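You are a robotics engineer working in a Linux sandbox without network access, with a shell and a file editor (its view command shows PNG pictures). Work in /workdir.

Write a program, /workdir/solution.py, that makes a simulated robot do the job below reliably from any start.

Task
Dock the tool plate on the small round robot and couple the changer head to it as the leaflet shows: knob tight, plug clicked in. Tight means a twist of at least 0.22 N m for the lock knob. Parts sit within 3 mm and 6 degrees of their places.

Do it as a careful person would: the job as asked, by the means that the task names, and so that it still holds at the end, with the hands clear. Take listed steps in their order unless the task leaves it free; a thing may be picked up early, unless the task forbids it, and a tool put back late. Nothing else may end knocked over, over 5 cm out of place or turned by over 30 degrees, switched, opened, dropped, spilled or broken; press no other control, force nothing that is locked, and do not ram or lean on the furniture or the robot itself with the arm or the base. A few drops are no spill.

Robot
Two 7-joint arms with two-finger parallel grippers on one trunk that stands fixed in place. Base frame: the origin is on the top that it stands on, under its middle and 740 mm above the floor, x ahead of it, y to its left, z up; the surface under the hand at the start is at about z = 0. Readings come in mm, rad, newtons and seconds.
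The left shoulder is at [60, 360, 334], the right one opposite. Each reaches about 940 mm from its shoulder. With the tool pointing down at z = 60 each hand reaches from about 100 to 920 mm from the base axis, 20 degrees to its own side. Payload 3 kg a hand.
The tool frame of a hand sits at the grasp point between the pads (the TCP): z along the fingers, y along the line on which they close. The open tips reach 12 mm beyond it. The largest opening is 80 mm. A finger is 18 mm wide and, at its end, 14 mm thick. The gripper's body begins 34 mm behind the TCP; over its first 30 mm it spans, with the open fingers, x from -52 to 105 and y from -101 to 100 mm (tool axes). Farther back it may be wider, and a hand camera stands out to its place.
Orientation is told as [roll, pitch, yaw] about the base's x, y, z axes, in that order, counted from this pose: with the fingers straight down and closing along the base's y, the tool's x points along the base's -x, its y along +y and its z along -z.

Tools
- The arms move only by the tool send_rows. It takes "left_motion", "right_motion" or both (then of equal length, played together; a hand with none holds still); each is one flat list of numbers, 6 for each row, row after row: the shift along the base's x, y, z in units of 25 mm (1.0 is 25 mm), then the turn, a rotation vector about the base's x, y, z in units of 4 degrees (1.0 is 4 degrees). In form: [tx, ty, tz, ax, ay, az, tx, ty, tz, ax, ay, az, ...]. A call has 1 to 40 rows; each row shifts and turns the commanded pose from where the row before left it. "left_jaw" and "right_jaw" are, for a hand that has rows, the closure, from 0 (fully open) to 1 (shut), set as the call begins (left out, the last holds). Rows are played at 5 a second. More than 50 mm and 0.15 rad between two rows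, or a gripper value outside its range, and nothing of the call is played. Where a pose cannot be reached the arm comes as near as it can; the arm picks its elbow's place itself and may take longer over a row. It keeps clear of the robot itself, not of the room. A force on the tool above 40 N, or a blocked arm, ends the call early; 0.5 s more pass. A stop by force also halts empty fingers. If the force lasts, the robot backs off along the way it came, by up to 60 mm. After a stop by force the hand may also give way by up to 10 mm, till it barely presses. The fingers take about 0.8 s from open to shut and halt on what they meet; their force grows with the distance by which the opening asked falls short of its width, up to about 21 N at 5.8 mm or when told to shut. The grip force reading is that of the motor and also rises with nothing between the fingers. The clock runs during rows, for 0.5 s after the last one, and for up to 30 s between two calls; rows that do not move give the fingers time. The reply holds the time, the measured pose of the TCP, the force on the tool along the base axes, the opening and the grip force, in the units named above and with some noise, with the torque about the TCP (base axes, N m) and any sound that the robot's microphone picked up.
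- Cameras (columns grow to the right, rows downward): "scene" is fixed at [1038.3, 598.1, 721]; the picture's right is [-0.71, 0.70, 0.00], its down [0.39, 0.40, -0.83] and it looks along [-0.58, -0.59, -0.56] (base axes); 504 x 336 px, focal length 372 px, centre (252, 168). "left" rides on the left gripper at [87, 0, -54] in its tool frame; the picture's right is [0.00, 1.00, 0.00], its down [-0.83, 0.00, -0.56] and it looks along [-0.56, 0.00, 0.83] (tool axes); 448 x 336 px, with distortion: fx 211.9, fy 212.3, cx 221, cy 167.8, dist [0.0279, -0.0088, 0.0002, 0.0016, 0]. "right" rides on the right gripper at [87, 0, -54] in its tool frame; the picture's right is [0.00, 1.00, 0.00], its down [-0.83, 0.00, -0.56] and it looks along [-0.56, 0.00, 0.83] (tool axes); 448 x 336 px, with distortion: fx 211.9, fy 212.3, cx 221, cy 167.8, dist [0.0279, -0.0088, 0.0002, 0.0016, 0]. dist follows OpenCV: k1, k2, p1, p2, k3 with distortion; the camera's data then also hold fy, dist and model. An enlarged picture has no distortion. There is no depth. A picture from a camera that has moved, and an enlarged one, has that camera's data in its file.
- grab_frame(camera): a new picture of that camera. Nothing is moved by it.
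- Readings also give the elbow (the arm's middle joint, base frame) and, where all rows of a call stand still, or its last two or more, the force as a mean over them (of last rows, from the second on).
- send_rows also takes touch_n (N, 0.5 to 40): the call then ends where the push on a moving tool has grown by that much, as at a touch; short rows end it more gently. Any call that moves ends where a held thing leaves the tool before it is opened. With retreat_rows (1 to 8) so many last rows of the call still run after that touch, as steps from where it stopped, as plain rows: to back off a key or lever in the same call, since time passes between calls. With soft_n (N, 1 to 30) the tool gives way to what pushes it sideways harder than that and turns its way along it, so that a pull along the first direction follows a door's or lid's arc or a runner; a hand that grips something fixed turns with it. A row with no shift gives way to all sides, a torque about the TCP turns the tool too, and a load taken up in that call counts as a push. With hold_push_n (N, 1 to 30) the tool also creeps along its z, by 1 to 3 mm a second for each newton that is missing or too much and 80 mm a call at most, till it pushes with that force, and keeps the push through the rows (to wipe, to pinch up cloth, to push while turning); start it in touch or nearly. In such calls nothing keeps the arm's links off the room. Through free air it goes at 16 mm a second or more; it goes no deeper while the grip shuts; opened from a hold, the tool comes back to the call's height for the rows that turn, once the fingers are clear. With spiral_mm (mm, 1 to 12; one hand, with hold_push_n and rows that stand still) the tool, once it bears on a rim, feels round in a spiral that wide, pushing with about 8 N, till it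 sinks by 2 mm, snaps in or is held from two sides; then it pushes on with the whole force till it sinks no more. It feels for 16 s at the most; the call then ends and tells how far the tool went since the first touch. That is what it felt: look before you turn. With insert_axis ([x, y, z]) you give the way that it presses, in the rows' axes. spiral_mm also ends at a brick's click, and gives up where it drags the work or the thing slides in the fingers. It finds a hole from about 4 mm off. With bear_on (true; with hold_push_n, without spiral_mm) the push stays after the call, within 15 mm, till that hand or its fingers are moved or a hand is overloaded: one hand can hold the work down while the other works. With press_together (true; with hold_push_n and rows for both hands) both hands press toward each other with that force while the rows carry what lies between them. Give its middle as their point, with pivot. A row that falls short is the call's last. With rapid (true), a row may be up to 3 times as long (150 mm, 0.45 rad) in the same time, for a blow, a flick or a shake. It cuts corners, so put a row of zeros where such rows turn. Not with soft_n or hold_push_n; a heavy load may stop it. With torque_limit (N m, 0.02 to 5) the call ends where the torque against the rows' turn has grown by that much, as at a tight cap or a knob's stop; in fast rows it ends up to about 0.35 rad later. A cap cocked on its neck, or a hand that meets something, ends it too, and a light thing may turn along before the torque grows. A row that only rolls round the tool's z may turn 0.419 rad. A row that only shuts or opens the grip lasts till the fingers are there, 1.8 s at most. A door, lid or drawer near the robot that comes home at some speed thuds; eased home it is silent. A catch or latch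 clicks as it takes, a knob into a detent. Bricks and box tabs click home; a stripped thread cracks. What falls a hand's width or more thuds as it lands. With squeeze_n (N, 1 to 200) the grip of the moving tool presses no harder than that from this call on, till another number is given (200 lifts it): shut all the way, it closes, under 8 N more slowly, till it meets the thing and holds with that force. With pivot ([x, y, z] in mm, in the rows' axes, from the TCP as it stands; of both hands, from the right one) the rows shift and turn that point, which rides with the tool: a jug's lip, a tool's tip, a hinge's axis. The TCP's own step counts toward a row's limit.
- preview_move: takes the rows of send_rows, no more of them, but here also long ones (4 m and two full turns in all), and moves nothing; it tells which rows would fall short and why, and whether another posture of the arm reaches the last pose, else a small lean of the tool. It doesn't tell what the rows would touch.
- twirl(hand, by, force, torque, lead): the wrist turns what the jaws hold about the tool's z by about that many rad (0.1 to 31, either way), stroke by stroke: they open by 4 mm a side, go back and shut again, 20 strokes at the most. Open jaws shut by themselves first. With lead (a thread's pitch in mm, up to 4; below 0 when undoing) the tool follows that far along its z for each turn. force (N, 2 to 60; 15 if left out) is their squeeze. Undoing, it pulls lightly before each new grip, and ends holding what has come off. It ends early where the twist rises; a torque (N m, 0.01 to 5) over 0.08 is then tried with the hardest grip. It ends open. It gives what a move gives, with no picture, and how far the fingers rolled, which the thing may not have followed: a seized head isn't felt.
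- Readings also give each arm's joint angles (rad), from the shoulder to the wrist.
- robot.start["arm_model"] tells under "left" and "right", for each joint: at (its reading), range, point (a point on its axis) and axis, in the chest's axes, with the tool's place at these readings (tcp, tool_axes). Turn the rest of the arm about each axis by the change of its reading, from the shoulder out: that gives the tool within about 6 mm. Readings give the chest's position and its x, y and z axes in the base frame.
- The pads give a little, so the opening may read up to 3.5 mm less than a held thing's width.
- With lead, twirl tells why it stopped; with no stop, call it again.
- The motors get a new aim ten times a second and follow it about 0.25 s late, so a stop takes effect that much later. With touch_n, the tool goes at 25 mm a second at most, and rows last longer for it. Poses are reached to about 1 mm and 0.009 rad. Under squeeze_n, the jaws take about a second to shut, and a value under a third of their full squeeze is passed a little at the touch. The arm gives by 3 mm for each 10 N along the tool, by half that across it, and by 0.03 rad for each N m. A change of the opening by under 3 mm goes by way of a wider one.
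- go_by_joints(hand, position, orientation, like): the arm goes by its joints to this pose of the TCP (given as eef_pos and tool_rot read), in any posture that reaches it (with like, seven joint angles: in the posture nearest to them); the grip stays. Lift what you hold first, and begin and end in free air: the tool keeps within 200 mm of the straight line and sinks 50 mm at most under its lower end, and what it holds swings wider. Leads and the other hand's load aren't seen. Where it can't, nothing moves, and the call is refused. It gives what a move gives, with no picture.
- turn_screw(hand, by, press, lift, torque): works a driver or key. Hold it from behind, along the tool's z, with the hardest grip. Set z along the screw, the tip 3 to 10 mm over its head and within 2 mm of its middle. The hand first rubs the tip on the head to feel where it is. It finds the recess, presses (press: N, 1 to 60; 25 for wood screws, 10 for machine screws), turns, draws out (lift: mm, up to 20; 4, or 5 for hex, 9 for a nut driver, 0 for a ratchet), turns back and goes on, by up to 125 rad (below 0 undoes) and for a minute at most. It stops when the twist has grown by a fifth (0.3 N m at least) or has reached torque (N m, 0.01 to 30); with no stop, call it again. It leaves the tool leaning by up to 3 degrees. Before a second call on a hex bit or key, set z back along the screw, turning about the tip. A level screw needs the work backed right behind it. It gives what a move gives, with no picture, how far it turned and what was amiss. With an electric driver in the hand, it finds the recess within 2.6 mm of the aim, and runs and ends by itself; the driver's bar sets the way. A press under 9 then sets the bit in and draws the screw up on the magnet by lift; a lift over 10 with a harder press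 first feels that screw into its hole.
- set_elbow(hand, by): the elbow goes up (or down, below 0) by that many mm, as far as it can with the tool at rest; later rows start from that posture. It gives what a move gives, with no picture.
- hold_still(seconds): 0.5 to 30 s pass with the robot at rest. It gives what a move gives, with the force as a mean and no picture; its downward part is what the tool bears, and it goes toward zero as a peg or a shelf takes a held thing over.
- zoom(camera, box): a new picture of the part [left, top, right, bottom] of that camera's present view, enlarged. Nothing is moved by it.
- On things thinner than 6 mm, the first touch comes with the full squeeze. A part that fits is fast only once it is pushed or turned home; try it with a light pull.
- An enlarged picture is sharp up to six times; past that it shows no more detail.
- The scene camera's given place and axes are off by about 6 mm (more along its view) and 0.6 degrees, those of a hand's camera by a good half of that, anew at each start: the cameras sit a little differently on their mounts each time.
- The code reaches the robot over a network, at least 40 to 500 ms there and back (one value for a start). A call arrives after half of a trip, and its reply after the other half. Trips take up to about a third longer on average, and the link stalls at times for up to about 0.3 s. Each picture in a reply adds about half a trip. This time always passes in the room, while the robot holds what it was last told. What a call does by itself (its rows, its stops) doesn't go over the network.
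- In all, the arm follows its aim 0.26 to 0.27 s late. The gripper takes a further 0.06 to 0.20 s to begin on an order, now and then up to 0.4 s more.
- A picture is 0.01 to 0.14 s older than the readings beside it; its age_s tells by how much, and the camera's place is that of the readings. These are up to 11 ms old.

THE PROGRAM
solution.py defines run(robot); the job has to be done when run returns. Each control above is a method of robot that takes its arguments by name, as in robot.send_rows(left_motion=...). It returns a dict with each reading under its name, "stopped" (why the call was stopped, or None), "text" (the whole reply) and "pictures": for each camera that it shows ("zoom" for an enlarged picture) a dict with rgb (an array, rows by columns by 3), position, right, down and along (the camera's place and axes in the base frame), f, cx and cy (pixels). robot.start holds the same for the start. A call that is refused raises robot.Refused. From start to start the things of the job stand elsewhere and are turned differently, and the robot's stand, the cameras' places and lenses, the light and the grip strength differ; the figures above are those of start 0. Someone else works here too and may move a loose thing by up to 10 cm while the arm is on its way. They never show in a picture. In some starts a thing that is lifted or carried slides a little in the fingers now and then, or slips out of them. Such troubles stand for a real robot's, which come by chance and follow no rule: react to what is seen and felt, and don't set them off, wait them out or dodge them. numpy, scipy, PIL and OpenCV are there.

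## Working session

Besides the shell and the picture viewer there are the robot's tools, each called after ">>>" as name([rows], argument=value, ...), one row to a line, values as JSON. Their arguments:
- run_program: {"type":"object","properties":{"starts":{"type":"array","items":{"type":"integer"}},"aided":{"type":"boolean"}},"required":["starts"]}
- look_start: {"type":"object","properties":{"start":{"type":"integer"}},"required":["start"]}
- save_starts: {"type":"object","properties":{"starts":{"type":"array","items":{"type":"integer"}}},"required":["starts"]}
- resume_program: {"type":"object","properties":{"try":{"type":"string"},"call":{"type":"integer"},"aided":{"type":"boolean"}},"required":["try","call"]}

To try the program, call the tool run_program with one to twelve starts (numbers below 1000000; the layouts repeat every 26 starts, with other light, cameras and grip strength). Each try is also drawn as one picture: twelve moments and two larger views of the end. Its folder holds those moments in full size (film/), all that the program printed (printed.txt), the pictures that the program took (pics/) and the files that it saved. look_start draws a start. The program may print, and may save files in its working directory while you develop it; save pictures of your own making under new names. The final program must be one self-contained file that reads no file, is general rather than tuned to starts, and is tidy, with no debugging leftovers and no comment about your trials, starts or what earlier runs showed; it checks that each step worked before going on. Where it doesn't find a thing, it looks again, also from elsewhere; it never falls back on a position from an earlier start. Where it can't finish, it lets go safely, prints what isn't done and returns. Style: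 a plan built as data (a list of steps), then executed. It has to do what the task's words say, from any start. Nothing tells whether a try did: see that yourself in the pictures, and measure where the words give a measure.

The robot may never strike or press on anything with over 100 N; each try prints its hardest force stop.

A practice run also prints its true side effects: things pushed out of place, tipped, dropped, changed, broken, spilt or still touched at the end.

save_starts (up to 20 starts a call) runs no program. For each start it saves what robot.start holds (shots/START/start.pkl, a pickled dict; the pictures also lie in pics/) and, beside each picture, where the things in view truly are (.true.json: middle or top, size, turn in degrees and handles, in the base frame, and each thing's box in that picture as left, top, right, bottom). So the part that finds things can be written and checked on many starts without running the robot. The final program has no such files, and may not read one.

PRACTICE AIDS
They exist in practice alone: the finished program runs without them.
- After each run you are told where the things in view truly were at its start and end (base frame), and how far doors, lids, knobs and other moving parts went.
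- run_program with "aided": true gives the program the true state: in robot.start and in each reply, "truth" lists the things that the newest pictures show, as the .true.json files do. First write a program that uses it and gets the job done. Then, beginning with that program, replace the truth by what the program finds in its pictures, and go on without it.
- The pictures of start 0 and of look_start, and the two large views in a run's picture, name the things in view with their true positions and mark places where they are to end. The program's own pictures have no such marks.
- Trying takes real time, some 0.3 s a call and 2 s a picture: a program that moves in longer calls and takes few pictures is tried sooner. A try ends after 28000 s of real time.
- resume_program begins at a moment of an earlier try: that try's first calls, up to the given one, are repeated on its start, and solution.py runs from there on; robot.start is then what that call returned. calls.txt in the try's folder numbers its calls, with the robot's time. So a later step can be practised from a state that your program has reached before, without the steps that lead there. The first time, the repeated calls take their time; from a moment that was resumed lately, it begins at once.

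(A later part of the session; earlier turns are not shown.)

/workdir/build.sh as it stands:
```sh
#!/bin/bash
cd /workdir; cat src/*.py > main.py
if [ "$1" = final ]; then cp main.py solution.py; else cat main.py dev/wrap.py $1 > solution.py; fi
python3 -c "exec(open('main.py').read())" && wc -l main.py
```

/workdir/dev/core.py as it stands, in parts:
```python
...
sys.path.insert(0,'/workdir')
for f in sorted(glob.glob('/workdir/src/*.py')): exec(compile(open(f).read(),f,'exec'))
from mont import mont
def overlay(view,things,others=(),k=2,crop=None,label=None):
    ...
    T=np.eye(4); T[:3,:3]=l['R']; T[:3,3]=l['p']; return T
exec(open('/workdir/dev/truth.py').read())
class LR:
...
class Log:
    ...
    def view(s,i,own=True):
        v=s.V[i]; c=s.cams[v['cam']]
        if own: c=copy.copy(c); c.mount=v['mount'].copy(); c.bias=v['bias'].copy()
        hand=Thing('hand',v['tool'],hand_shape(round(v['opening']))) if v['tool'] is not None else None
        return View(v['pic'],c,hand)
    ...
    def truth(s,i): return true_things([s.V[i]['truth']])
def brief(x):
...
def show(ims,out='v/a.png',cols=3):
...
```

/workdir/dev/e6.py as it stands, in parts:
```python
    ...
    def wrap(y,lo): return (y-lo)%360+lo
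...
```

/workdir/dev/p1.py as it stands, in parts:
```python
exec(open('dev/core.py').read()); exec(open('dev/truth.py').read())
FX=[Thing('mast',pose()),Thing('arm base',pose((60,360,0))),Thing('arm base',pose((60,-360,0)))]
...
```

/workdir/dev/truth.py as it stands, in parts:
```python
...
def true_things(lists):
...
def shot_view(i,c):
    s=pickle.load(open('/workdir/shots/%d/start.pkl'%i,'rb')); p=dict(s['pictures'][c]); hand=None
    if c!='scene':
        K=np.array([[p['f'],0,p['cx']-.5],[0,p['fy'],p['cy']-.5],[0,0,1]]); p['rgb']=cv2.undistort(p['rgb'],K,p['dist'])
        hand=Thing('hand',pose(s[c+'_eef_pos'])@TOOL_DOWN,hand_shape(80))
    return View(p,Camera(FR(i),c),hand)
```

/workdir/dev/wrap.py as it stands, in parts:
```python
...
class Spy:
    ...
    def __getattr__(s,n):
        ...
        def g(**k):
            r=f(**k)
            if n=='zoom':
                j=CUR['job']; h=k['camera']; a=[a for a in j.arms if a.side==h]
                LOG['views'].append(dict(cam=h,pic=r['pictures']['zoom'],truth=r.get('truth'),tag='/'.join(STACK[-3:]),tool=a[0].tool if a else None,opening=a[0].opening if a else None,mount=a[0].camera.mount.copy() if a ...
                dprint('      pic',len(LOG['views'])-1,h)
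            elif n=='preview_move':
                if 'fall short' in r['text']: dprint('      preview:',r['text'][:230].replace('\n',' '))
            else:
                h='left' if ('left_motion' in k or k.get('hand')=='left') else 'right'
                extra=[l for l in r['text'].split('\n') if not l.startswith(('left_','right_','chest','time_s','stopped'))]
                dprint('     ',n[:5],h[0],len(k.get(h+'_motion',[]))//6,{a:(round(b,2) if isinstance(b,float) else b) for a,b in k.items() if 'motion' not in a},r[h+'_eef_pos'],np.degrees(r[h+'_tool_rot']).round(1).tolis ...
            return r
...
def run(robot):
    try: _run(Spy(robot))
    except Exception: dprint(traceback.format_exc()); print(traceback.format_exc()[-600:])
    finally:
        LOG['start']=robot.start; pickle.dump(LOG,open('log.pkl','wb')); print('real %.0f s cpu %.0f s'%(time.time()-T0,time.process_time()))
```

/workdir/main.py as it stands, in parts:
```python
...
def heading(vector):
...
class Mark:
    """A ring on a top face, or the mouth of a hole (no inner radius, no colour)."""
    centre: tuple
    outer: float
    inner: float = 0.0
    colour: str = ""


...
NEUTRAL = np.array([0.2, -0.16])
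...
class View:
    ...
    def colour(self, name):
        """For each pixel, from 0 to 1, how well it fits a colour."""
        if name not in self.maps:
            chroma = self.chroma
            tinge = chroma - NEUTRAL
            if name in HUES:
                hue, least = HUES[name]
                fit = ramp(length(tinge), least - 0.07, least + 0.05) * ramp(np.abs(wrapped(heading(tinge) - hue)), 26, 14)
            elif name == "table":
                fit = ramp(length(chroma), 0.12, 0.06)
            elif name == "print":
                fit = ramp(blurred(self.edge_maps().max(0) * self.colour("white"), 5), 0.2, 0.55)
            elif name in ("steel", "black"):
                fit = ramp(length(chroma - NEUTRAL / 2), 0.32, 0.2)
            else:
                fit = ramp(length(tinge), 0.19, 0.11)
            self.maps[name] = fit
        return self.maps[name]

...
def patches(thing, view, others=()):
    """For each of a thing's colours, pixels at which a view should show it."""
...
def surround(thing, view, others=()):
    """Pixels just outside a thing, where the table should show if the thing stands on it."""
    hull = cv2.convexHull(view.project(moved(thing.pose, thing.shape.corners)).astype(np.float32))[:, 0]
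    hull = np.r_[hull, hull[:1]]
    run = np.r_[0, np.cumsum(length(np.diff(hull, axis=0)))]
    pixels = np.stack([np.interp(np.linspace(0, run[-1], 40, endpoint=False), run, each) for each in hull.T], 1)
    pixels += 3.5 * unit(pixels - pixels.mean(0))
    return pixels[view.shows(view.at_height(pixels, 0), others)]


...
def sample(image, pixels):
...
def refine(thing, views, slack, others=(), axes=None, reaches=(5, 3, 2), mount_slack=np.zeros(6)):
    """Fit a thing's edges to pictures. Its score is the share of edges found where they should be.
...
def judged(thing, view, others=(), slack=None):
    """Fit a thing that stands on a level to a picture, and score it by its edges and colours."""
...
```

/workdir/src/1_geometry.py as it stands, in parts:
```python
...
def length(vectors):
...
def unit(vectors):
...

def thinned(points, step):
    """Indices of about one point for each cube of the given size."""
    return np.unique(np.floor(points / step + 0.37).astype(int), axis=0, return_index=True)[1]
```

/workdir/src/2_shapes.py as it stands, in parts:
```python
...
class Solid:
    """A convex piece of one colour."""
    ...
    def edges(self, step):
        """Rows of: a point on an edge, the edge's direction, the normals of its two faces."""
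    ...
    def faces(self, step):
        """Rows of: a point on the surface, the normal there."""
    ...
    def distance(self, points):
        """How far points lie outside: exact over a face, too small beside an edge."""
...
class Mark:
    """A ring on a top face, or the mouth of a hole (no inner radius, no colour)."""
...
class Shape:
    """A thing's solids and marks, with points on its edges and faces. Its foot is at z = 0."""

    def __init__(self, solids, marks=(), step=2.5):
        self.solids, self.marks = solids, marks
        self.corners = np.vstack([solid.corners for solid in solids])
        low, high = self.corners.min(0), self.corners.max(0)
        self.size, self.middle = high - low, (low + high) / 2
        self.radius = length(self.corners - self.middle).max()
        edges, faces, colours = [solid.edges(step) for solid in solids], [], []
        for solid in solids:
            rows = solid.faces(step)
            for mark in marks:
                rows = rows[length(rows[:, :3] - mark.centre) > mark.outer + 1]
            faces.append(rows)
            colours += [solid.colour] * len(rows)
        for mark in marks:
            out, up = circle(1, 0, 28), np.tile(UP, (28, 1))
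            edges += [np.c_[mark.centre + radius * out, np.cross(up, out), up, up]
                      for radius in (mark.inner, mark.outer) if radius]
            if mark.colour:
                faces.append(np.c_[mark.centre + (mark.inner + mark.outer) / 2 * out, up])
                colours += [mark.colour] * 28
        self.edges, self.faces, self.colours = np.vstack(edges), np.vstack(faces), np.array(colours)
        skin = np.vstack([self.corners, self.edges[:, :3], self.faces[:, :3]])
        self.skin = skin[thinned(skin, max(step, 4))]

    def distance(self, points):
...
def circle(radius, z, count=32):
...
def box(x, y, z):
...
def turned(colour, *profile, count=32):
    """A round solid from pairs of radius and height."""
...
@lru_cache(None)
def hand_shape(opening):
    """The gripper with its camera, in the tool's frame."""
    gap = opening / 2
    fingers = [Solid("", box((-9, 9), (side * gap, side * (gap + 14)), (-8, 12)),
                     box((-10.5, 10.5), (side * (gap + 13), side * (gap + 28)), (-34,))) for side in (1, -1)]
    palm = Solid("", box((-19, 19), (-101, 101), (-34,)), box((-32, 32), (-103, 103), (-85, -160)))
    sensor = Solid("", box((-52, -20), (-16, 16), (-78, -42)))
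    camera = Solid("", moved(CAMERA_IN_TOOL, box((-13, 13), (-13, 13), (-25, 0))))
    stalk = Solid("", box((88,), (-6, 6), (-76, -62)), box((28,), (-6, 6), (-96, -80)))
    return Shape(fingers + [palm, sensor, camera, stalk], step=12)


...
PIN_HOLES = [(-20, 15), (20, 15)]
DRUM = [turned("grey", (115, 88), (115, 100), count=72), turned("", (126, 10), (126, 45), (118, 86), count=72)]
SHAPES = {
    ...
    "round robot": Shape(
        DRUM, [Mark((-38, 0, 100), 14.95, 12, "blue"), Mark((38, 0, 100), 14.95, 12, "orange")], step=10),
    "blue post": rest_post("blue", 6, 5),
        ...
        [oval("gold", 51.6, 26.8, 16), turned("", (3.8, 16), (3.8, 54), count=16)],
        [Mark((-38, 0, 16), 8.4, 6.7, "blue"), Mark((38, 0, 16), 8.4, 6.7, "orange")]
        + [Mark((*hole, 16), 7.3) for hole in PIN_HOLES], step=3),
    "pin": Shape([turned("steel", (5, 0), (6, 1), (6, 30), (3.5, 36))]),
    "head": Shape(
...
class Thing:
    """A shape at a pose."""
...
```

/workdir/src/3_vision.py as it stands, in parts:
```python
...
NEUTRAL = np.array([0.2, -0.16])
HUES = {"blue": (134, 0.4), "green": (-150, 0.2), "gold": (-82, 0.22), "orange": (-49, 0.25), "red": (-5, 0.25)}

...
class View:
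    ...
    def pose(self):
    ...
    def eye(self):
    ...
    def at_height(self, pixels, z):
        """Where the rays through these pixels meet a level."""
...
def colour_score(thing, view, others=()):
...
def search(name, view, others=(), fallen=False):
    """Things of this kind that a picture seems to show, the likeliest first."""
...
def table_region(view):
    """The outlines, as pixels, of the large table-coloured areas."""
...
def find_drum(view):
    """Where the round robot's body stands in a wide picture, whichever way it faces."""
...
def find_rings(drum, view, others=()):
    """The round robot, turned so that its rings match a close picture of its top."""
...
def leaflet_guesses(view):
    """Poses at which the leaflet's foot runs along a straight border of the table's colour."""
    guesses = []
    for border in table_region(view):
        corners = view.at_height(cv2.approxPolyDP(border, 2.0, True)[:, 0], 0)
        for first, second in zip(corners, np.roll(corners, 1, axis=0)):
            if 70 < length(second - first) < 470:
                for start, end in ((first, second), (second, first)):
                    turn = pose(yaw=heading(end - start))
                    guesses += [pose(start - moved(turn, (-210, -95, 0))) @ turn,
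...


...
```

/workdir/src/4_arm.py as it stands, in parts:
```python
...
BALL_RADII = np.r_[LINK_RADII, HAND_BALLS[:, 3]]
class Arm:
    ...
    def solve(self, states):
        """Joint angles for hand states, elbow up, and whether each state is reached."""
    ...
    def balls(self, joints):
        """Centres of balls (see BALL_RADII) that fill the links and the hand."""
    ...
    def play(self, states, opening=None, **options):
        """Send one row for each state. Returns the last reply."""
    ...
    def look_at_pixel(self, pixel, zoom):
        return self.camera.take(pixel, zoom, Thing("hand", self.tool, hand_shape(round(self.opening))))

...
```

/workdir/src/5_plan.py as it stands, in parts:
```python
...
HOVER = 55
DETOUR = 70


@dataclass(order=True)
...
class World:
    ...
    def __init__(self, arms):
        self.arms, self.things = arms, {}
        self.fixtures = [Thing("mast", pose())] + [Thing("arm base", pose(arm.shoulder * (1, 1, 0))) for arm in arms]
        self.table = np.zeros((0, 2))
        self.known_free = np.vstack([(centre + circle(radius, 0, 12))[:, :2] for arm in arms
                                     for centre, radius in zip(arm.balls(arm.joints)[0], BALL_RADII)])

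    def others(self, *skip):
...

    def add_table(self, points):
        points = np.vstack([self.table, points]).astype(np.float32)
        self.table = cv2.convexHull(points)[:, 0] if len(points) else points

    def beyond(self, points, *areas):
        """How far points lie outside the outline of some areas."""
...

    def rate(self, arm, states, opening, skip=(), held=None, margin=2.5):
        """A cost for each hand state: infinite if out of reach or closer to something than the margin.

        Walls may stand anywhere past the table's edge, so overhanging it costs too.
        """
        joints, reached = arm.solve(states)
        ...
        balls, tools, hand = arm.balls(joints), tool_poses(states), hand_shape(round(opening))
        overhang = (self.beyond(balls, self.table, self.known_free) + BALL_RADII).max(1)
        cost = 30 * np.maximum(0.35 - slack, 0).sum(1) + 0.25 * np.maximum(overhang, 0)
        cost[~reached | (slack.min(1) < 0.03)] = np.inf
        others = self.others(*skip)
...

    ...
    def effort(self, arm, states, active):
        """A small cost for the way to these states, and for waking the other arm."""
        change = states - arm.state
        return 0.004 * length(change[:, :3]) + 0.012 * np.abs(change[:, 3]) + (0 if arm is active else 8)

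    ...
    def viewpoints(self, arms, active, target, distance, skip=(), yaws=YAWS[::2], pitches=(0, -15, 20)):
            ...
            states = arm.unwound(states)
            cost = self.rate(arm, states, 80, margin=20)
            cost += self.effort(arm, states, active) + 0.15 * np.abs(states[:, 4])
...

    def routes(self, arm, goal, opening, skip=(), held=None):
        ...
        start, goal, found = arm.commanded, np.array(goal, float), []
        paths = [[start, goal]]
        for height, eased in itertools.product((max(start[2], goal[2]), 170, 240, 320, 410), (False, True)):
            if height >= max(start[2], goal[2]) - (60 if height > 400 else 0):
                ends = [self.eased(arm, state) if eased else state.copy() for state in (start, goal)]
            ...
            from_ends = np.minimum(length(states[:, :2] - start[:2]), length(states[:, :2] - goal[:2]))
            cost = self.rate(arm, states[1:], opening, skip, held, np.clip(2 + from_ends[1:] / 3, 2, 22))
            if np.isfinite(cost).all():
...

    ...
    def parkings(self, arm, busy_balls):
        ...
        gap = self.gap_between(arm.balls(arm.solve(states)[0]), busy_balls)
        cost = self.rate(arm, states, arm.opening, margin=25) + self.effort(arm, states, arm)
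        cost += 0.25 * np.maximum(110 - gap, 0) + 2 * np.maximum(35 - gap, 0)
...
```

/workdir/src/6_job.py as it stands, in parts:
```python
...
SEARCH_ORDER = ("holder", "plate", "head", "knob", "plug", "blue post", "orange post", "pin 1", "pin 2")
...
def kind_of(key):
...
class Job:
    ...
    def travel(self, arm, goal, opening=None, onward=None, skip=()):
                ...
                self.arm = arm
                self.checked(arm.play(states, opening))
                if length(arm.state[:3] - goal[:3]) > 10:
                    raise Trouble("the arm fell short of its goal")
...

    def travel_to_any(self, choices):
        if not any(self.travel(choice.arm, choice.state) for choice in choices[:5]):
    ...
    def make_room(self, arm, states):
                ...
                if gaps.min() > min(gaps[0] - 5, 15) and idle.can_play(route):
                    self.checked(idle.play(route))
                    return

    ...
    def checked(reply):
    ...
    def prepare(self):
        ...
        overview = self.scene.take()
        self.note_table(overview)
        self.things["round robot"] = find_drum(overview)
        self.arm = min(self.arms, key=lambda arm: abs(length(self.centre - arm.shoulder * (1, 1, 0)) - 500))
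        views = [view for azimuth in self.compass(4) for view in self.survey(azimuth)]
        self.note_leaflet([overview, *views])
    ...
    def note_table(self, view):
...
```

View /workdir/v/a.png

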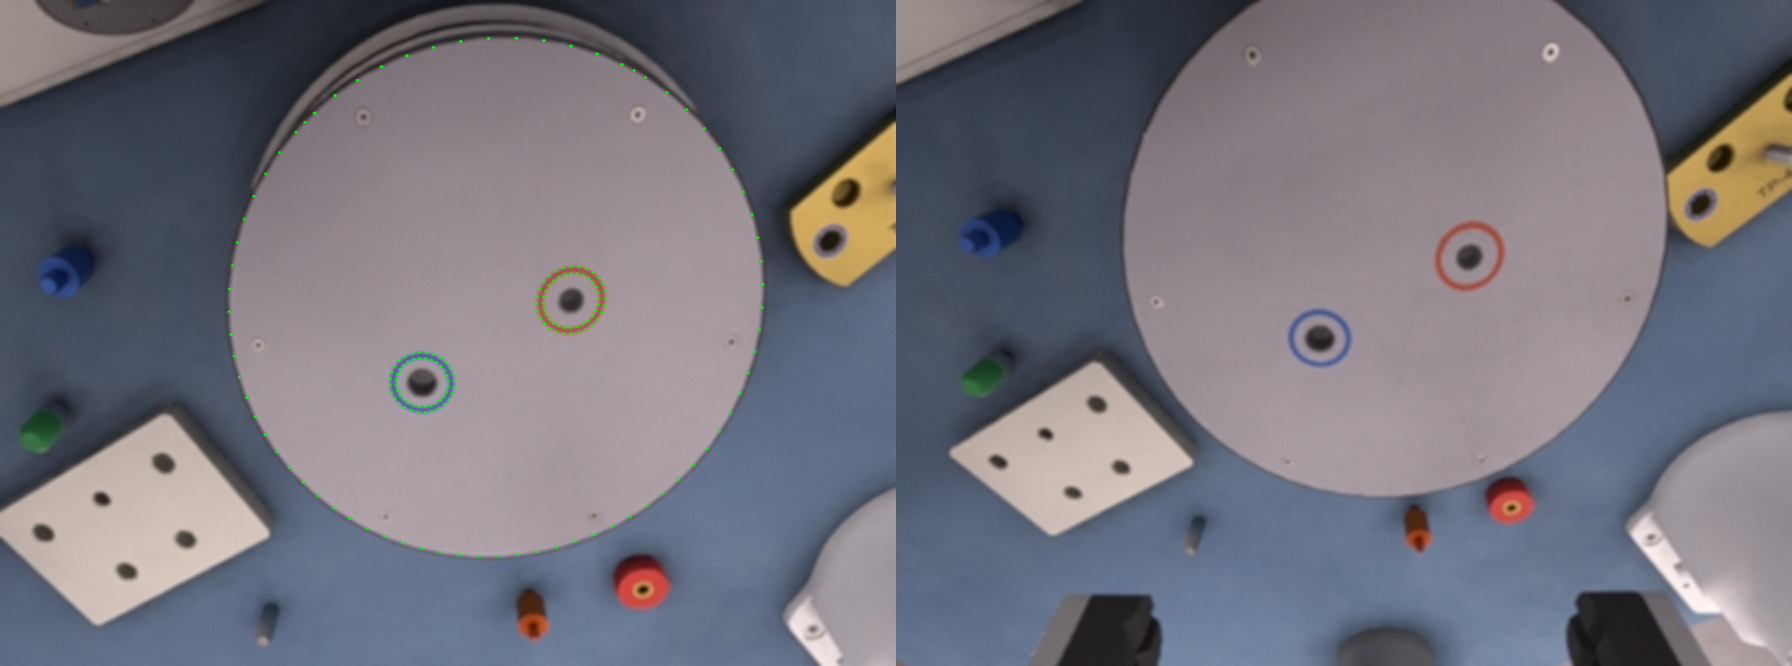

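```bash
cd /workdir && python3 - <<'EOF'
import re
def sub(f,a,b,n=1):
    s=open(f).read(); assert s.count(a)>=1,(f,a); open(f,'w').write(s.replace(a,b) if n==0 else s.replace(a,b,n))
f='src/2_shapes.py'
sub(f,'''    """A thing's solids and marks, with points on its edges and faces. Its foot is at z = 0."""

    def __init__(self, solids, marks=(), step=2.5):
        self.solids, self.marks = solids, marks
        self.corners = np.vstack([solid.corners for solid in solids])''','''    """A thing's solids and marks, with points on its edges and faces. Its foot is at z = 0.

    Solids given as bulk take up room, but are too rough to be matched with pictures.
    """

    def __init__(self, solids, marks=(), step=2.5, bulk=()):
        self.solids, self.marks = [*solids, *bulk], marks
        self.corners = np.vstack([solid.corners for solid in self.solids])''')
sub(f,'''        skin = np.vstack([self.corners, self.edges[:, :3], self.faces[:, :3]])
''','''        skin = np.vstack([self.corners, self.edges[:, :3], self.faces[:, :3]]
                         + [solid.faces(step)[:, :3] for solid in bulk])
''')
sub(f,'''def hand_shape(opening):
    """The gripper with its camera, in the tool's frame."""''','''def hand_shape(opening, with_camera=True):
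    """The gripper, in the tool's frame."""''')
sub(f,'''    return Shape(fingers + [palm, sensor, camera, stalk], step=12)''','''    return Shape(fingers + [palm, sensor] + [camera, stalk] * with_camera, step=12)''')
sub(f,'''DRUM = [turned("grey", (115, 88), (115, 100), count=72), turned("", (126, 10), (126, 45), (118, 86), count=72)]''',
'''DRUM = [turned("grey", (118, 88), (118, 100), count=72), turned("", (126, 10), (126, 45), (118, 86), count=72)]''')
sub(f,'''        DRUM, [Mark((-38, 0, 100), 14.95, 12, "blue"), Mark((38, 0, 100), 14.95, 12, "orange")], step=10),''',
'''        [], [Mark((0, 0, 100), 118), Mark((-38, 0, 100), 14.95, 12, "blue ink"), Mark((38, 0, 100), 14.95, 12, "orange ink")],
        step=10, bulk=DRUM),''')
sub(f,'''Mark((-38, 0, 16), 8.4, 6.7, "blue"), Mark((38, 0, 16), 8.4, 6.7, "orange")]''','''Mark((-38, 0, 16), 8.4, 6.7, "blue ink"), Mark((38, 0, 16), 8.4, 6.7, "orange ink")]''')
sub(f,'''for hole in PIN_HOLES], step=3),
    "knob"''','''for hole in PIN_HOLES], step=3,
        bulk=[Solid("", box((-87, -75), (-13, 13), (6, 16)))]),
    "knob"''')
sub('src/4_arm.py','hand_shape(round(self.opening))','hand_shape(round(self.opening), False)')
sub('dev/core.py',"hand_shape(round(v['opening']))","hand_shape(round(v['opening']),False)")
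sub('dev/truth.py',"hand_shape(80)","hand_shape(80,False)")
sub('src/3_vision.py','''HUES = {"blue": (134, 0.4), "green": (-150, 0.2), "gold": (-82, 0.22), "orange": (-49, 0.25), "red": (-5, 0.25)}''',
'''HUES = {"blue": (134, 0.4), "green": (-150, 0.2), "gold": (-82, 0.22), "orange": (-49, 0.25), "red": (-5, 0.25),
        "blue ink": (124, 0.12), "orange ink": (-28, 0.14)}''')
f='src/5_plan.py'
sub(f,'''    def rate(self, arm, states, opening, skip=(), held=None, margin=2.5):
        """A cost for each hand state: infinite if out of reach or closer to something than the margin.

        Walls may stand anywhere past the table's edge, so overhanging it costs too.
        """''','''    def overhang(self, balls):
        """How far postures reach past the table's edge, where a wall may stand."""
        return np.maximum((self.beyond(balls, self.table, self.known_free) + BALL_RADII).max(1), 0)

    def rate(self, arm, states, opening, skip=(), held=None, margin=2.5, most_overhang=np.inf):
        """A cost for each hand state: infinite if out of reach or closer to something than the margin."""''')
sub(f,'''        overhang = (self.beyond(balls, self.table, self.known_free) + BALL_RADII).max(1)
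        cost = 30 * np.maximum(0.35 - slack, 0).sum(1) + 0.25 * np.maximum(overhang, 0)
        cost[~reached | (slack.min(1) < 0.03)] = np.inf''','''        overhang = self.overhang(balls)
        cost = 30 * np.maximum(0.35 - slack, 0).sum(1) + 0.4 * overhang
        cost[~reached | (slack.min(1) < 0.03) | (overhang > most_overhang)] = np.inf''')
sub(f,'''        """A small cost for the way to these states, and for waking the other arm."""
        change = states - arm.state
        return 0.004 * length(change[:, :3]) + 0.012 * np.abs(change[:, 3]) + (0 if arm is active else 8)''',
'''        """A small cost for the way to these states, for waking the other arm, and for crowding it."""
        change, crossing = states - arm.state, np.maximum(-np.sign(arm.shoulder[1]) * states[:, 1], 0)
        return 0.004 * length(change[:, :3]) + 0.012 * np.abs(change[:, 3]) + 8 * (arm is not active) + 0.07 * crossing''')
sub(f,"cost = self.rate(arm, states, 80, margin=20)","cost = self.rate(arm, states, 80, margin=20, most_overhang=OVERHANG)")
sub(f,"cost = self.rate(arm, states, arm.opening, margin=25) + self.effort(arm, states, arm)","cost = self.rate(arm, states, arm.opening, margin=25, most_overhang=OVERHANG) + self.effort(arm, states, arm)")
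sub(f,"DETOUR = 70\n","DETOUR = 70\nOVERHANG = 15\n")
sub(f,'''        paths = [[start, goal]]
''','''        paths = [[start, goal]]
        most_overhang = self.overhang(arm.balls(arm.solve(np.array([start, goal]))[0])).max() + OVERHANG
''')
sub(f,"np.clip(2 + from_ends[1:] / 3, 2, 22))","np.clip(2 + from_ends[1:] / 3, 2, 22), most_overhang)")
f='src/6_job.py'
sub(f,'''        for border in table_region(view):
            points = view.at_height(border[::4, 0], 0)[:, :2]
            self.world.add_table(points[length(points - view.eye[:2]) < 1.8 * view.eye[2]])''',
'''        """Widen the known table by what a picture shows of it, less the doubt that grows with distance."""
        for border in table_region(view):
            points = view.at_height(border[::4, 0], 0)
            points = points[length(points[:, :2] - view.eye[:2]) < 1.8 * view.eye[2]]
            points += 0.025 * length(points - view.eye)[:, None] * unit(self.centre - points)
            self.world.add_table(points[:, :2])''')
sub(f,'''        self.note_table(overview)
        self.things["round robot"] = find_drum(overview)
''','''        self.things["round robot"] = find_drum(overview)
        self.note_table(overview)
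''')
sub(f,'''                self.checked(arm.play(states, opening))
''','''                self.follow(arm, states, opening)
''')
sub(f,'''                    self.checked(idle.play(route))
''','''                    self.follow(idle, route)
''')
sub(f,'''    def travel_to_any(''','''    def follow(self, arm, states, opening=None):
        """Play a path, feeling the way where it reaches past the table's edge."""
        risky = self.world.overhang(arm.balls(arm.solve(states)[0])) > 2 * OVERHANG
        first = risky.argmax() if risky.any() else len(states)
        if first:
            self.checked(arm.play(states[:first], opening))
        if first < len(states):
            self.checked(arm.play(states[first:], opening, touch_n=10))
        self.world.note_free(arm)

    def travel_to_any(''')
f='src/5_plan.py'
sub(f,'''        self.table = np.zeros((0, 2))
        self.known_free = np.vstack([(centre + circle(radius, 0, 12))[:, :2] for arm in arms
                                     for centre, radius in zip(arm.balls(arm.joints)[0], BALL_RADII)])
''','''        self.table = self.known_free = np.zeros((0, 2))
        for arm in arms:
            self.note_free(arm)
''')
sub(f,'''    def add_table(self, points):
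        points = np.vstack([self.table, points]).astype(np.float32)
        self.table = cv2.convexHull(points)[:, 0] if len(points) else points
''','''    def note_free(self, arm):
        """No wall stands where an arm is."""
        rims = [centre + circle(radius, 0, 12) for centre, radius in zip(arm.balls(arm.joints)[0], BALL_RADII)]
        self.known_free = hull_of(self.known_free, np.vstack(rims)[:, :2])
''')
sub('src/6_job.py',"self.world.add_table(points[:, :2])","self.world.table = hull_of(self.world.table, points[:, :2])")
sub('src/1_geometry.py','''def thinned(''','''def hull_of(*groups):
    """The corners of the least convex area that holds some groups of flat points."""
    points = np.vstack(groups).astype(np.float32)
    return cv2.convexHull(points)[:, 0] if len(points) else points


def thinned(''')
EOF
./build.sh; cat > /tmp/t1.py <<'EOF'
exec(open('/workdir/dev/core.py').read())
L=Log('009_start4'); ims=[]
for i in (9,10,11):
    v=L.view(i); d=L.things(i)['round robot']; t=time.time()
    f=find_rings(d,v); print(brief(f),colour_score(f,v),time.time()-t)
V=[L.view(i) for i in range(1,9)]
things={'round robot':f,'leaflet':L.things(9)['leaflet']}
T=true_things([L.V[i]['truth'] for i in range(9)])
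fix=[Thing("mast", pose())]+[Thing("arm base",pose((60,s*360,0))) for s in (1,-1)]
for key in SEARCH_ORDER:
    t=time.time()
    found=sorted([th for v in V for th in search(kind_of(key),v,list(things.values())+fix)],key=lambda t:-t.score)
    print(key,'%.1fs'%(time.time()-t),'TRUE',brief(T[key])); 
    for th in found[:4]: print('    ',brief(th))
    if found: things[key]=found[0]
EOF
python3 /tmp/t1.py
```

```text
1659 main.py
round robot@[375.7, -202.0, 0.0] y-89.6 t0.0 s0.96 1.0 0.6669089794158936
round robot@[376.1, -201.7, 0.0] y-89.6 t0.0 s0.97 1.0 0.6625587940216064
round robot@[376.2, -201.7, 0.0] y-89.6 t0.0 s0.97 1.0 0.641162633895874
holder 2.8s TRUE holder@[360.0, 70.0, 0.0] y-90.0 t0.0 s0.00
     holder@[354.0, 68.8, 0.0] y90.4 t0.0 s0.88
     holder@[358.3, 73.7, 0.0] y90.3 t0.0 s0.77
     holder@[358.4, 73.7, 0.0] y90.2 t0.0 s0.73
     holder@[339.9, 48.3, 0.0] y0.4 t0.0 s0.37
plate 1.8s TRUE plate@[320.0, -400.0, 0.0] y-75.0 t0.0 s0.00
     plate@[324.3, -402.9, 0.0] y-74.9 t0.0 s0.18
     plate@[324.3, -403.0, 0.0] y105.0 t0.0 s0.15
head 7.2s TRUE head@[490.6, -488.2, 0.0] y-37.0 t0.0 s0.00
     head@[496.9, -488.0, 0.0] y-36.5 t0.0 s0.72
     head@[495.1, -489.9, 0.0] y-36.8 t0.0 s0.71
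     head@[494.4, -490.3, 0.0] y-43.8 t0.0 s0.44
     head@[496.8, -488.5, 0.0] y-29.1 t0.0 s0.43
knob 0.5s TRUE knob@[150.0, -192.0, 0.0] y64.0 t0.0 s0.00
     knob@[145.1, -193.8, 0.0] y0.0 t0.0 s0.61
     knob@[145.1, -193.8, 0.0] y0.0 t0.0 s0.58
plug 0.6s TRUE plug@[440.0, 59.0, 0.0] y35.0 t0.0 s0.00
     plug@[438.4, 64.0, -0.0] y0.0 t0.0 s0.79
     plug@[438.3, 64.4, -0.0] y0.0 t0.0 s0.72
blue post 0.9s TRUE blue post@[499.0, -17.0, 0.0] y-69.0 t0.0 s0.00
     blue post@[497.3, -12.5, 0.0] y0.0 t0.0 s0.89
     blue post@[463.7, -435.6, 0.0] y0.0 t0.0 s0.32
orange post 0.6s TRUE orange post@[173.0, -120.0, 0.0] y177.0 t0.0 s0.00
     orange post@[168.2, -121.9, 0.0] y0.0 t0.0 s0.86
pin 1 3.2s TRUE pin@[252.0, 43.0, 0.0] y161.0 t0.0 s0.00
     pin@[488.0, 150.3, 0.0] y0.0 t0.0 s0.93
     pin@[246.0, 40.7, 0.0] y0.0 t0.0 s0.92
     pin@[246.0, 40.7, 0.0] y0.0 t0.0 s0.92
     pin@[488.1, 150.2, 0.0] y0.0 t0.0 s0.89
pin 2 2.7s TRUE pin@[490.0, 146.0, 0.0] y177.0 t0.0 s0.00
     pin@[246.0, 40.7, 0.0] y0.0 t0.0 s0.92
     pin@[246.0, 40.7, 0.0] y0.0 t0.0 s0.92
     pin@[488.1, 150.3, 0.0] y0.0 t0.0 s0.90
     pin@[250.6, 45.9, 0.0] y0.0 t0.0 s0.87
```

```bash
cd /workdir && cat > /tmp/t1.py <<'EOF'
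exec(open('/workdir/dev/core.py').read())
L=Log('009_start4'); ims=[]
v=L.view(1)
for y in (-74.9,105):
    t=Thing('plate',pose((324.3,-402.9,0),y)); r=refine(t,[v],[4,4,0,0,0,6]); print(brief(r),{c:sample(v.colour(c),p[None]).mean().round(2) for c,p in patches(r,v).items()},sample(v.colour('table'),surround(r,v)[None]).mean())
    for c,p in patches(r,v).items():
        ch=sample(v.chroma,p[None])[0]-NEUTRAL; print(c,np.median(length(ch)).round(2),np.percentile(heading(ch),[10,50,90]).round())
    ims.append(overlay(v,[r],k=5,crop=300))
v=L.view(2); r=judged(Thing('head',pose((496.9,-488,0),-36.5)),v); ims.append(overlay(v,[r],k=4,crop=300))
show(ims)
EOF
python3 /tmp/t1.py
```

```text
plate@[324.3, -402.9, 0.0] y-75.1 t0.0 s0.82 {np.str_('blue ink'): np.float32(0.0), np.str_('gold'): np.float32(1.0), np.str_('orange ink'): np.float32(0.0)} 0.292548
blue ink 0.12 [-66. -58. -51.]
gold 0.62 [-79. -79. -78.]
orange ink 0.66 [-72. -72. -71.]
plate@[324.3, -402.9, 0.0] y104.9 t0.0 s0.68 {np.str_('blue ink'): np.float32(0.0), np.str_('gold'): np.float32(1.0), np.str_('orange ink'): np.float32(0.01)} 0.28774077
blue ink 0.66 [-72. -72. -71.]
gold 0.62 [-79. -79. -78.]
orange ink 0.12 [-66. -58. -50.]
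```

View /workdir/v/a.png

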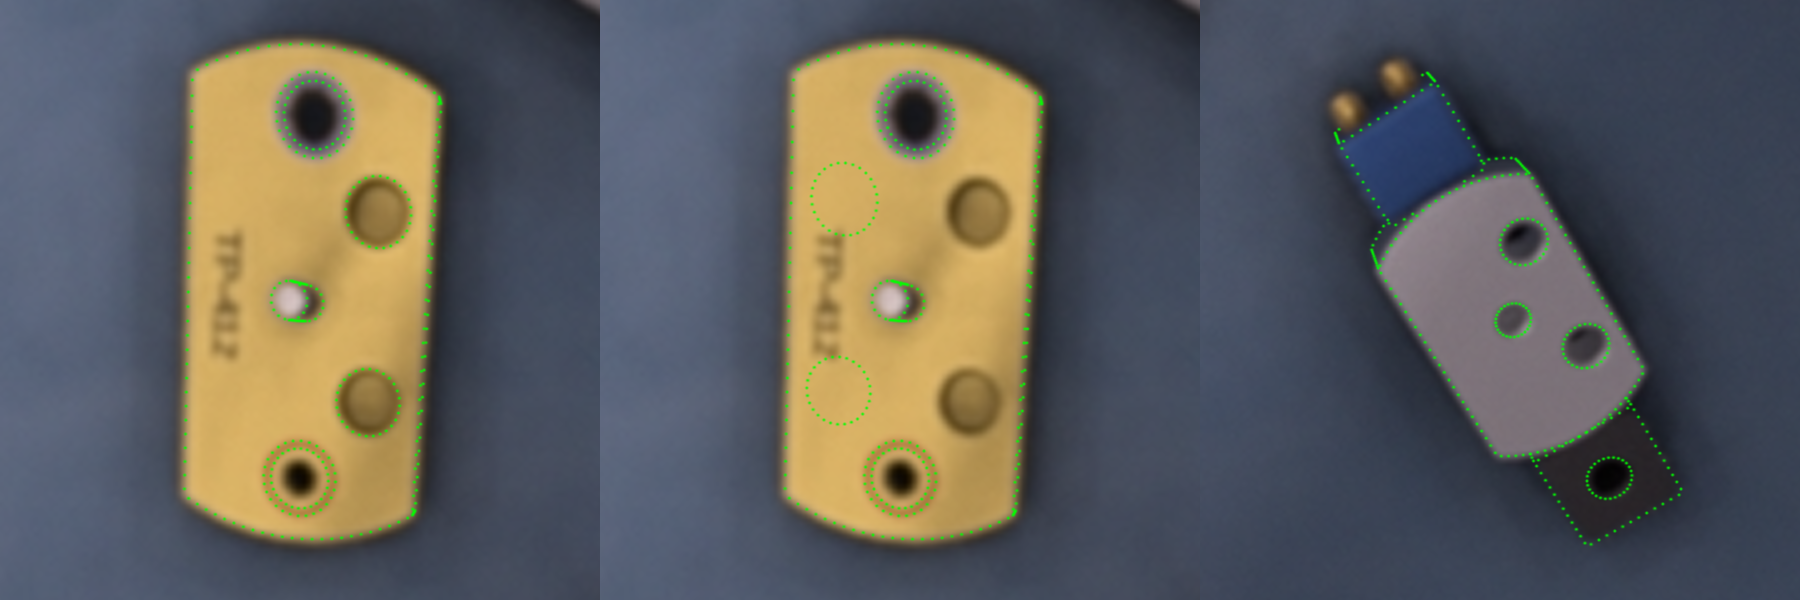

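```bash
cd /workdir && cat > dev/ed.py <<'EOF'
def sub(f,a,b,n=1):
    f='/workdir/src/'+{'1':'1_geometry','2':'2_shapes','3':'3_vision','4':'4_arm','5':'5_plan','6':'6_job'}[f]+'.py' if len(f)==1 else f
    s=open(f).read(); assert s.count(a)>=1,(f,a); assert n==0 or s.count(a)==1,('many',f,a); open(f,'w').write(s.replace(a,b))
EOF
python3 - <<'EOF'
exec(open('/workdir/dev/ed.py').read())
sub('2','''Mark((-38, 0, 16), 8.4, 6.7, "blue ink"), Mark((38, 0, 16), 8.4, 6.7, "orange ink")]''','''Mark((-38, 0, 16), 8.4, 6.7, "not gold"), Mark((38, 0, 16), 8.4, 6.7)]''')
sub('2','''"""A ring on a top face, or the mouth of a hole (no inner radius, no colour)."""''','''"""A ring on a top face or, with no inner radius, a rim such as the mouth of a hole."""''')
sub('3','''            elif name == "table":
''','''            elif name == "not gold":
                fit = 1 - self.colour("gold")
            elif name == "table":
''')
sub('3','pixels += 3.5 * unit(pixels - pixels.mean(0))','pixels += 5.5 * unit(pixels - pixels.mean(0))')
sub('dev/wrap.py',"('left_','right_','chest','time_s','stopped')","('left_','right_','chest','time_s','stopped','left joints','right joints')")
sub('dev/wrap.py',"print(traceback.format_exc()[-600:])","print(traceback.format_exc()[-200:])")
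sub('dev/wrap.py',"print('real %.0f s cpu %.0f s'%(time.time()-T0,time.process_time()))","print('real %.0f s cpu %.0f s from %s'%(time.time()-T0,time.process_time(),time.strftime('%H:%M:%S',time.gmtime(T0))))")
EOF
./build.sh
```

```text
1661 main.py
```

>>> run_program(starts=[0,4,2], aided=true)

```text
start 0: the program ran to its end; ended at 54 s after 38 calls; force stops 0; side effects: none; picture: runs/010_start0/film.png
truly, at the start (base frame, mm): blue rest post middle [593.0, -148.0, 25.0], turned 31.0 degrees; orange rest post middle [674.0, 76.0, 25.0], turned -37.0 degrees; oval tool plate middle [169.0, 127.0, 27.0], turned 38.0 degrees; guide pin middle [820.0, -92.0, 18.0], turned -58.0 degrees; guide pin middle [481.0, -268.0, 18.0], turned 168.0 degrees; changer head middle [157.0, -74.0, 13.0], turned -146.0 degrees; lock knob middle [576.0, 35.0, 9.0], turned -46.0 degrees; code plug middle [620.0, 140.0, 22.0], turned -117.0 degrees; leaflet middle [736.0, -381.0, 133.0], turned -172.0 degrees; small round robot middle [400.0, -80.0, 50.0], turned -180.0 degrees; peg holder middle [670.0, -60.0, 9.0], turned -180.0 degrees
truly, at the end (base frame, mm): blue rest post middle [593.0, -148.0, 25.0], turned 31.0 degrees; orange rest post middle [674.0, 76.0, 25.0], turned -37.0 degrees; oval tool plate middle [169.0, 127.0, 27.0], turned 38.0 degrees; guide pin middle [820.0, -92.0, 18.0], turned -58.0 degrees; guide pin middle [481.0, -268.0, 18.0], turned 168.0 degrees; changer head middle [157.0, -74.0, 13.0], turned -146.0 degrees; lock knob middle [576.0, 35.0, 9.0], turned -46.0 degrees; code plug middle [620.0, 140.0, 22.0], turned -117.0 degrees; small round robot middle [400.0, -80.0, 50.0], turned -180.0 degrees; leaflet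 middle [736.0, -381.0, 133.0], turned -172.0 degrees; peg holder middle [670.0, -60.0, 9.0], turned -180.0 degrees
^^^^^^^^^^^^^^^^^^^^^^^^^^^^^^^^^^^^^^^^^^^^^^^^^^^^^^^^^^
  File "solution.py", line 1277, in travel_to_any
    raise Trouble("no clear way for the arm")
<run_path>.Trouble: no clear way for the arm

real 77 s cpu 27 s from 17:10:46

start 4: the program ran to its end; ended at 15 s after 13 calls; force stops 1, the hardest at 46 N; side effects: none; picture: runs/010_start4/film.png
truly, at the start (base frame, mm): blue rest post middle [499.0, -17.0, 25.0], turned -69.0 degrees; orange rest post middle [173.0, -120.0, 25.0], turned 177.0 degrees; oval tool plate middle [320.0, -400.0, 27.0], turned -75.0 degrees; guide pin middle [252.0, 43.0, 18.0], turned 161.0 degrees; guide pin middle [490.0, 146.0, 18.0], turned 177.0 degrees; changer head middle [489.0, -487.0, 13.0], turned -37.0 degrees; lock knob middle [150.0, -192.0, 9.0], turned 64.0 degrees; code plug middle [440.0, 59.0, 22.0], turned 35.0 degrees; leaflet middle [669.0, -50.0, 133.0], turned -103.0 degrees; peg holder middle [360.0, 70.0, 9.0], turned -90.0 degrees; small round robot middle [380.0, -200.0, 50.0], turned -90.0 degrees
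truly, at the end (base frame, mm): blue rest post middle [499.0, -17.0, 25.0], turned -69.0 degrees; orange rest post middle [173.0, -120.0, 25.0], turned 177.0 degrees; oval tool plate middle [320.0, -400.0, 27.0], turned -75.0 degrees; guide pin middle [252.0, 43.0, 18.0], turned 161.0 degrees; guide pin middle [490.0, 146.0, 18.0], turned 177.0 degrees; changer head middle [489.0, -487.0, 13.0], turned -37.0 degrees; lock knob middle [150.0, -192.0, 9.0], turned 64.0 degrees; code plug middle [440.0, 59.0, 22.0], turned 35.0 degrees; leaflet middle [669.0, -50.0, 133.0], turned -103.0 degrees; peg holder middle [360.0, 70.0, 9.0], turned -90.0 degrees; small round robot middle [380.0, -200.0, 50.0], turned -90.0 degrees
(reply["stopped"])
<run_path>.Trouble: stopped in row 11 (left hand): the force on the tool passed its limit at 46 N (the readings are from after the stop); the commanded pose is now the measured one

real 26 s cpu 12 s from 17:10:44

start 2: the program ran to its end; ended at 57 s after 34 calls; force stops 1, the hardest at 40 N; side effects: none; picture: runs/010_start2/film.png
truly, at the start (base frame, mm): blue rest post middle [525.0, 357.0, 25.0], turned -151.0 degrees; orange rest post middle [241.0, 66.0, 25.0], turned -159.0 degrees; oval tool plate middle [348.0, -291.0, 27.0], turned -128.0 degrees; guide pin middle [498.0, 124.0, 18.0], turned 18.0 degrees; guide pin middle [343.0, 352.0, 18.0], turned 138.0 degrees; changer head middle [575.0, -292.0, 13.0], turned -57.0 degrees; lock knob middle [144.0, 34.0, 9.0], turned 85.0 degrees; code plug middle [551.0, 134.0, 22.0], turned -10.0 degrees; small round robot middle [430.0, -50.0, 50.0], turned -90.0 degrees; leaflet middle [715.0, 309.0, 133.0], turned -93.0 degrees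; peg holder middle [410.0, 220.0, 9.0], turned -90.0 degrees
truly, at the end (base frame, mm): blue rest post middle [525.0, 357.0, 25.0], turned -151.0 degrees; orange rest post middle [241.0, 66.0, 25.0], turned -159.0 degrees; oval tool plate middle [348.0, -291.0, 27.0], turned -128.0 degrees; guide pin middle [498.0, 124.0, 18.0], turned 18.0 degrees; guide pin middle [343.0, 352.0, 18.0], turned 138.0 degrees; changer head middle [575.0, -292.0, 13.0], turned -57.0 degrees; lock knob middle [144.0, 34.0, 9.0], turned 85.0 degrees; code plug middle [551.0, 134.0, 22.0], turned -10.0 degrees; small round robot middle [430.0, -50.0, 50.0], turned -90.0 degrees; peg holder middle [410.0, 220.0, 9.0], turned -90.0 degrees
ath>.Trouble: stopped in row 19 (right hand): the force on the tool passed its limit at 40 N (the readings are from after the stop) (hand on the other arm); the commanded pose is now the measured one

real 86 s cpu 28 s from 17:10:43
```

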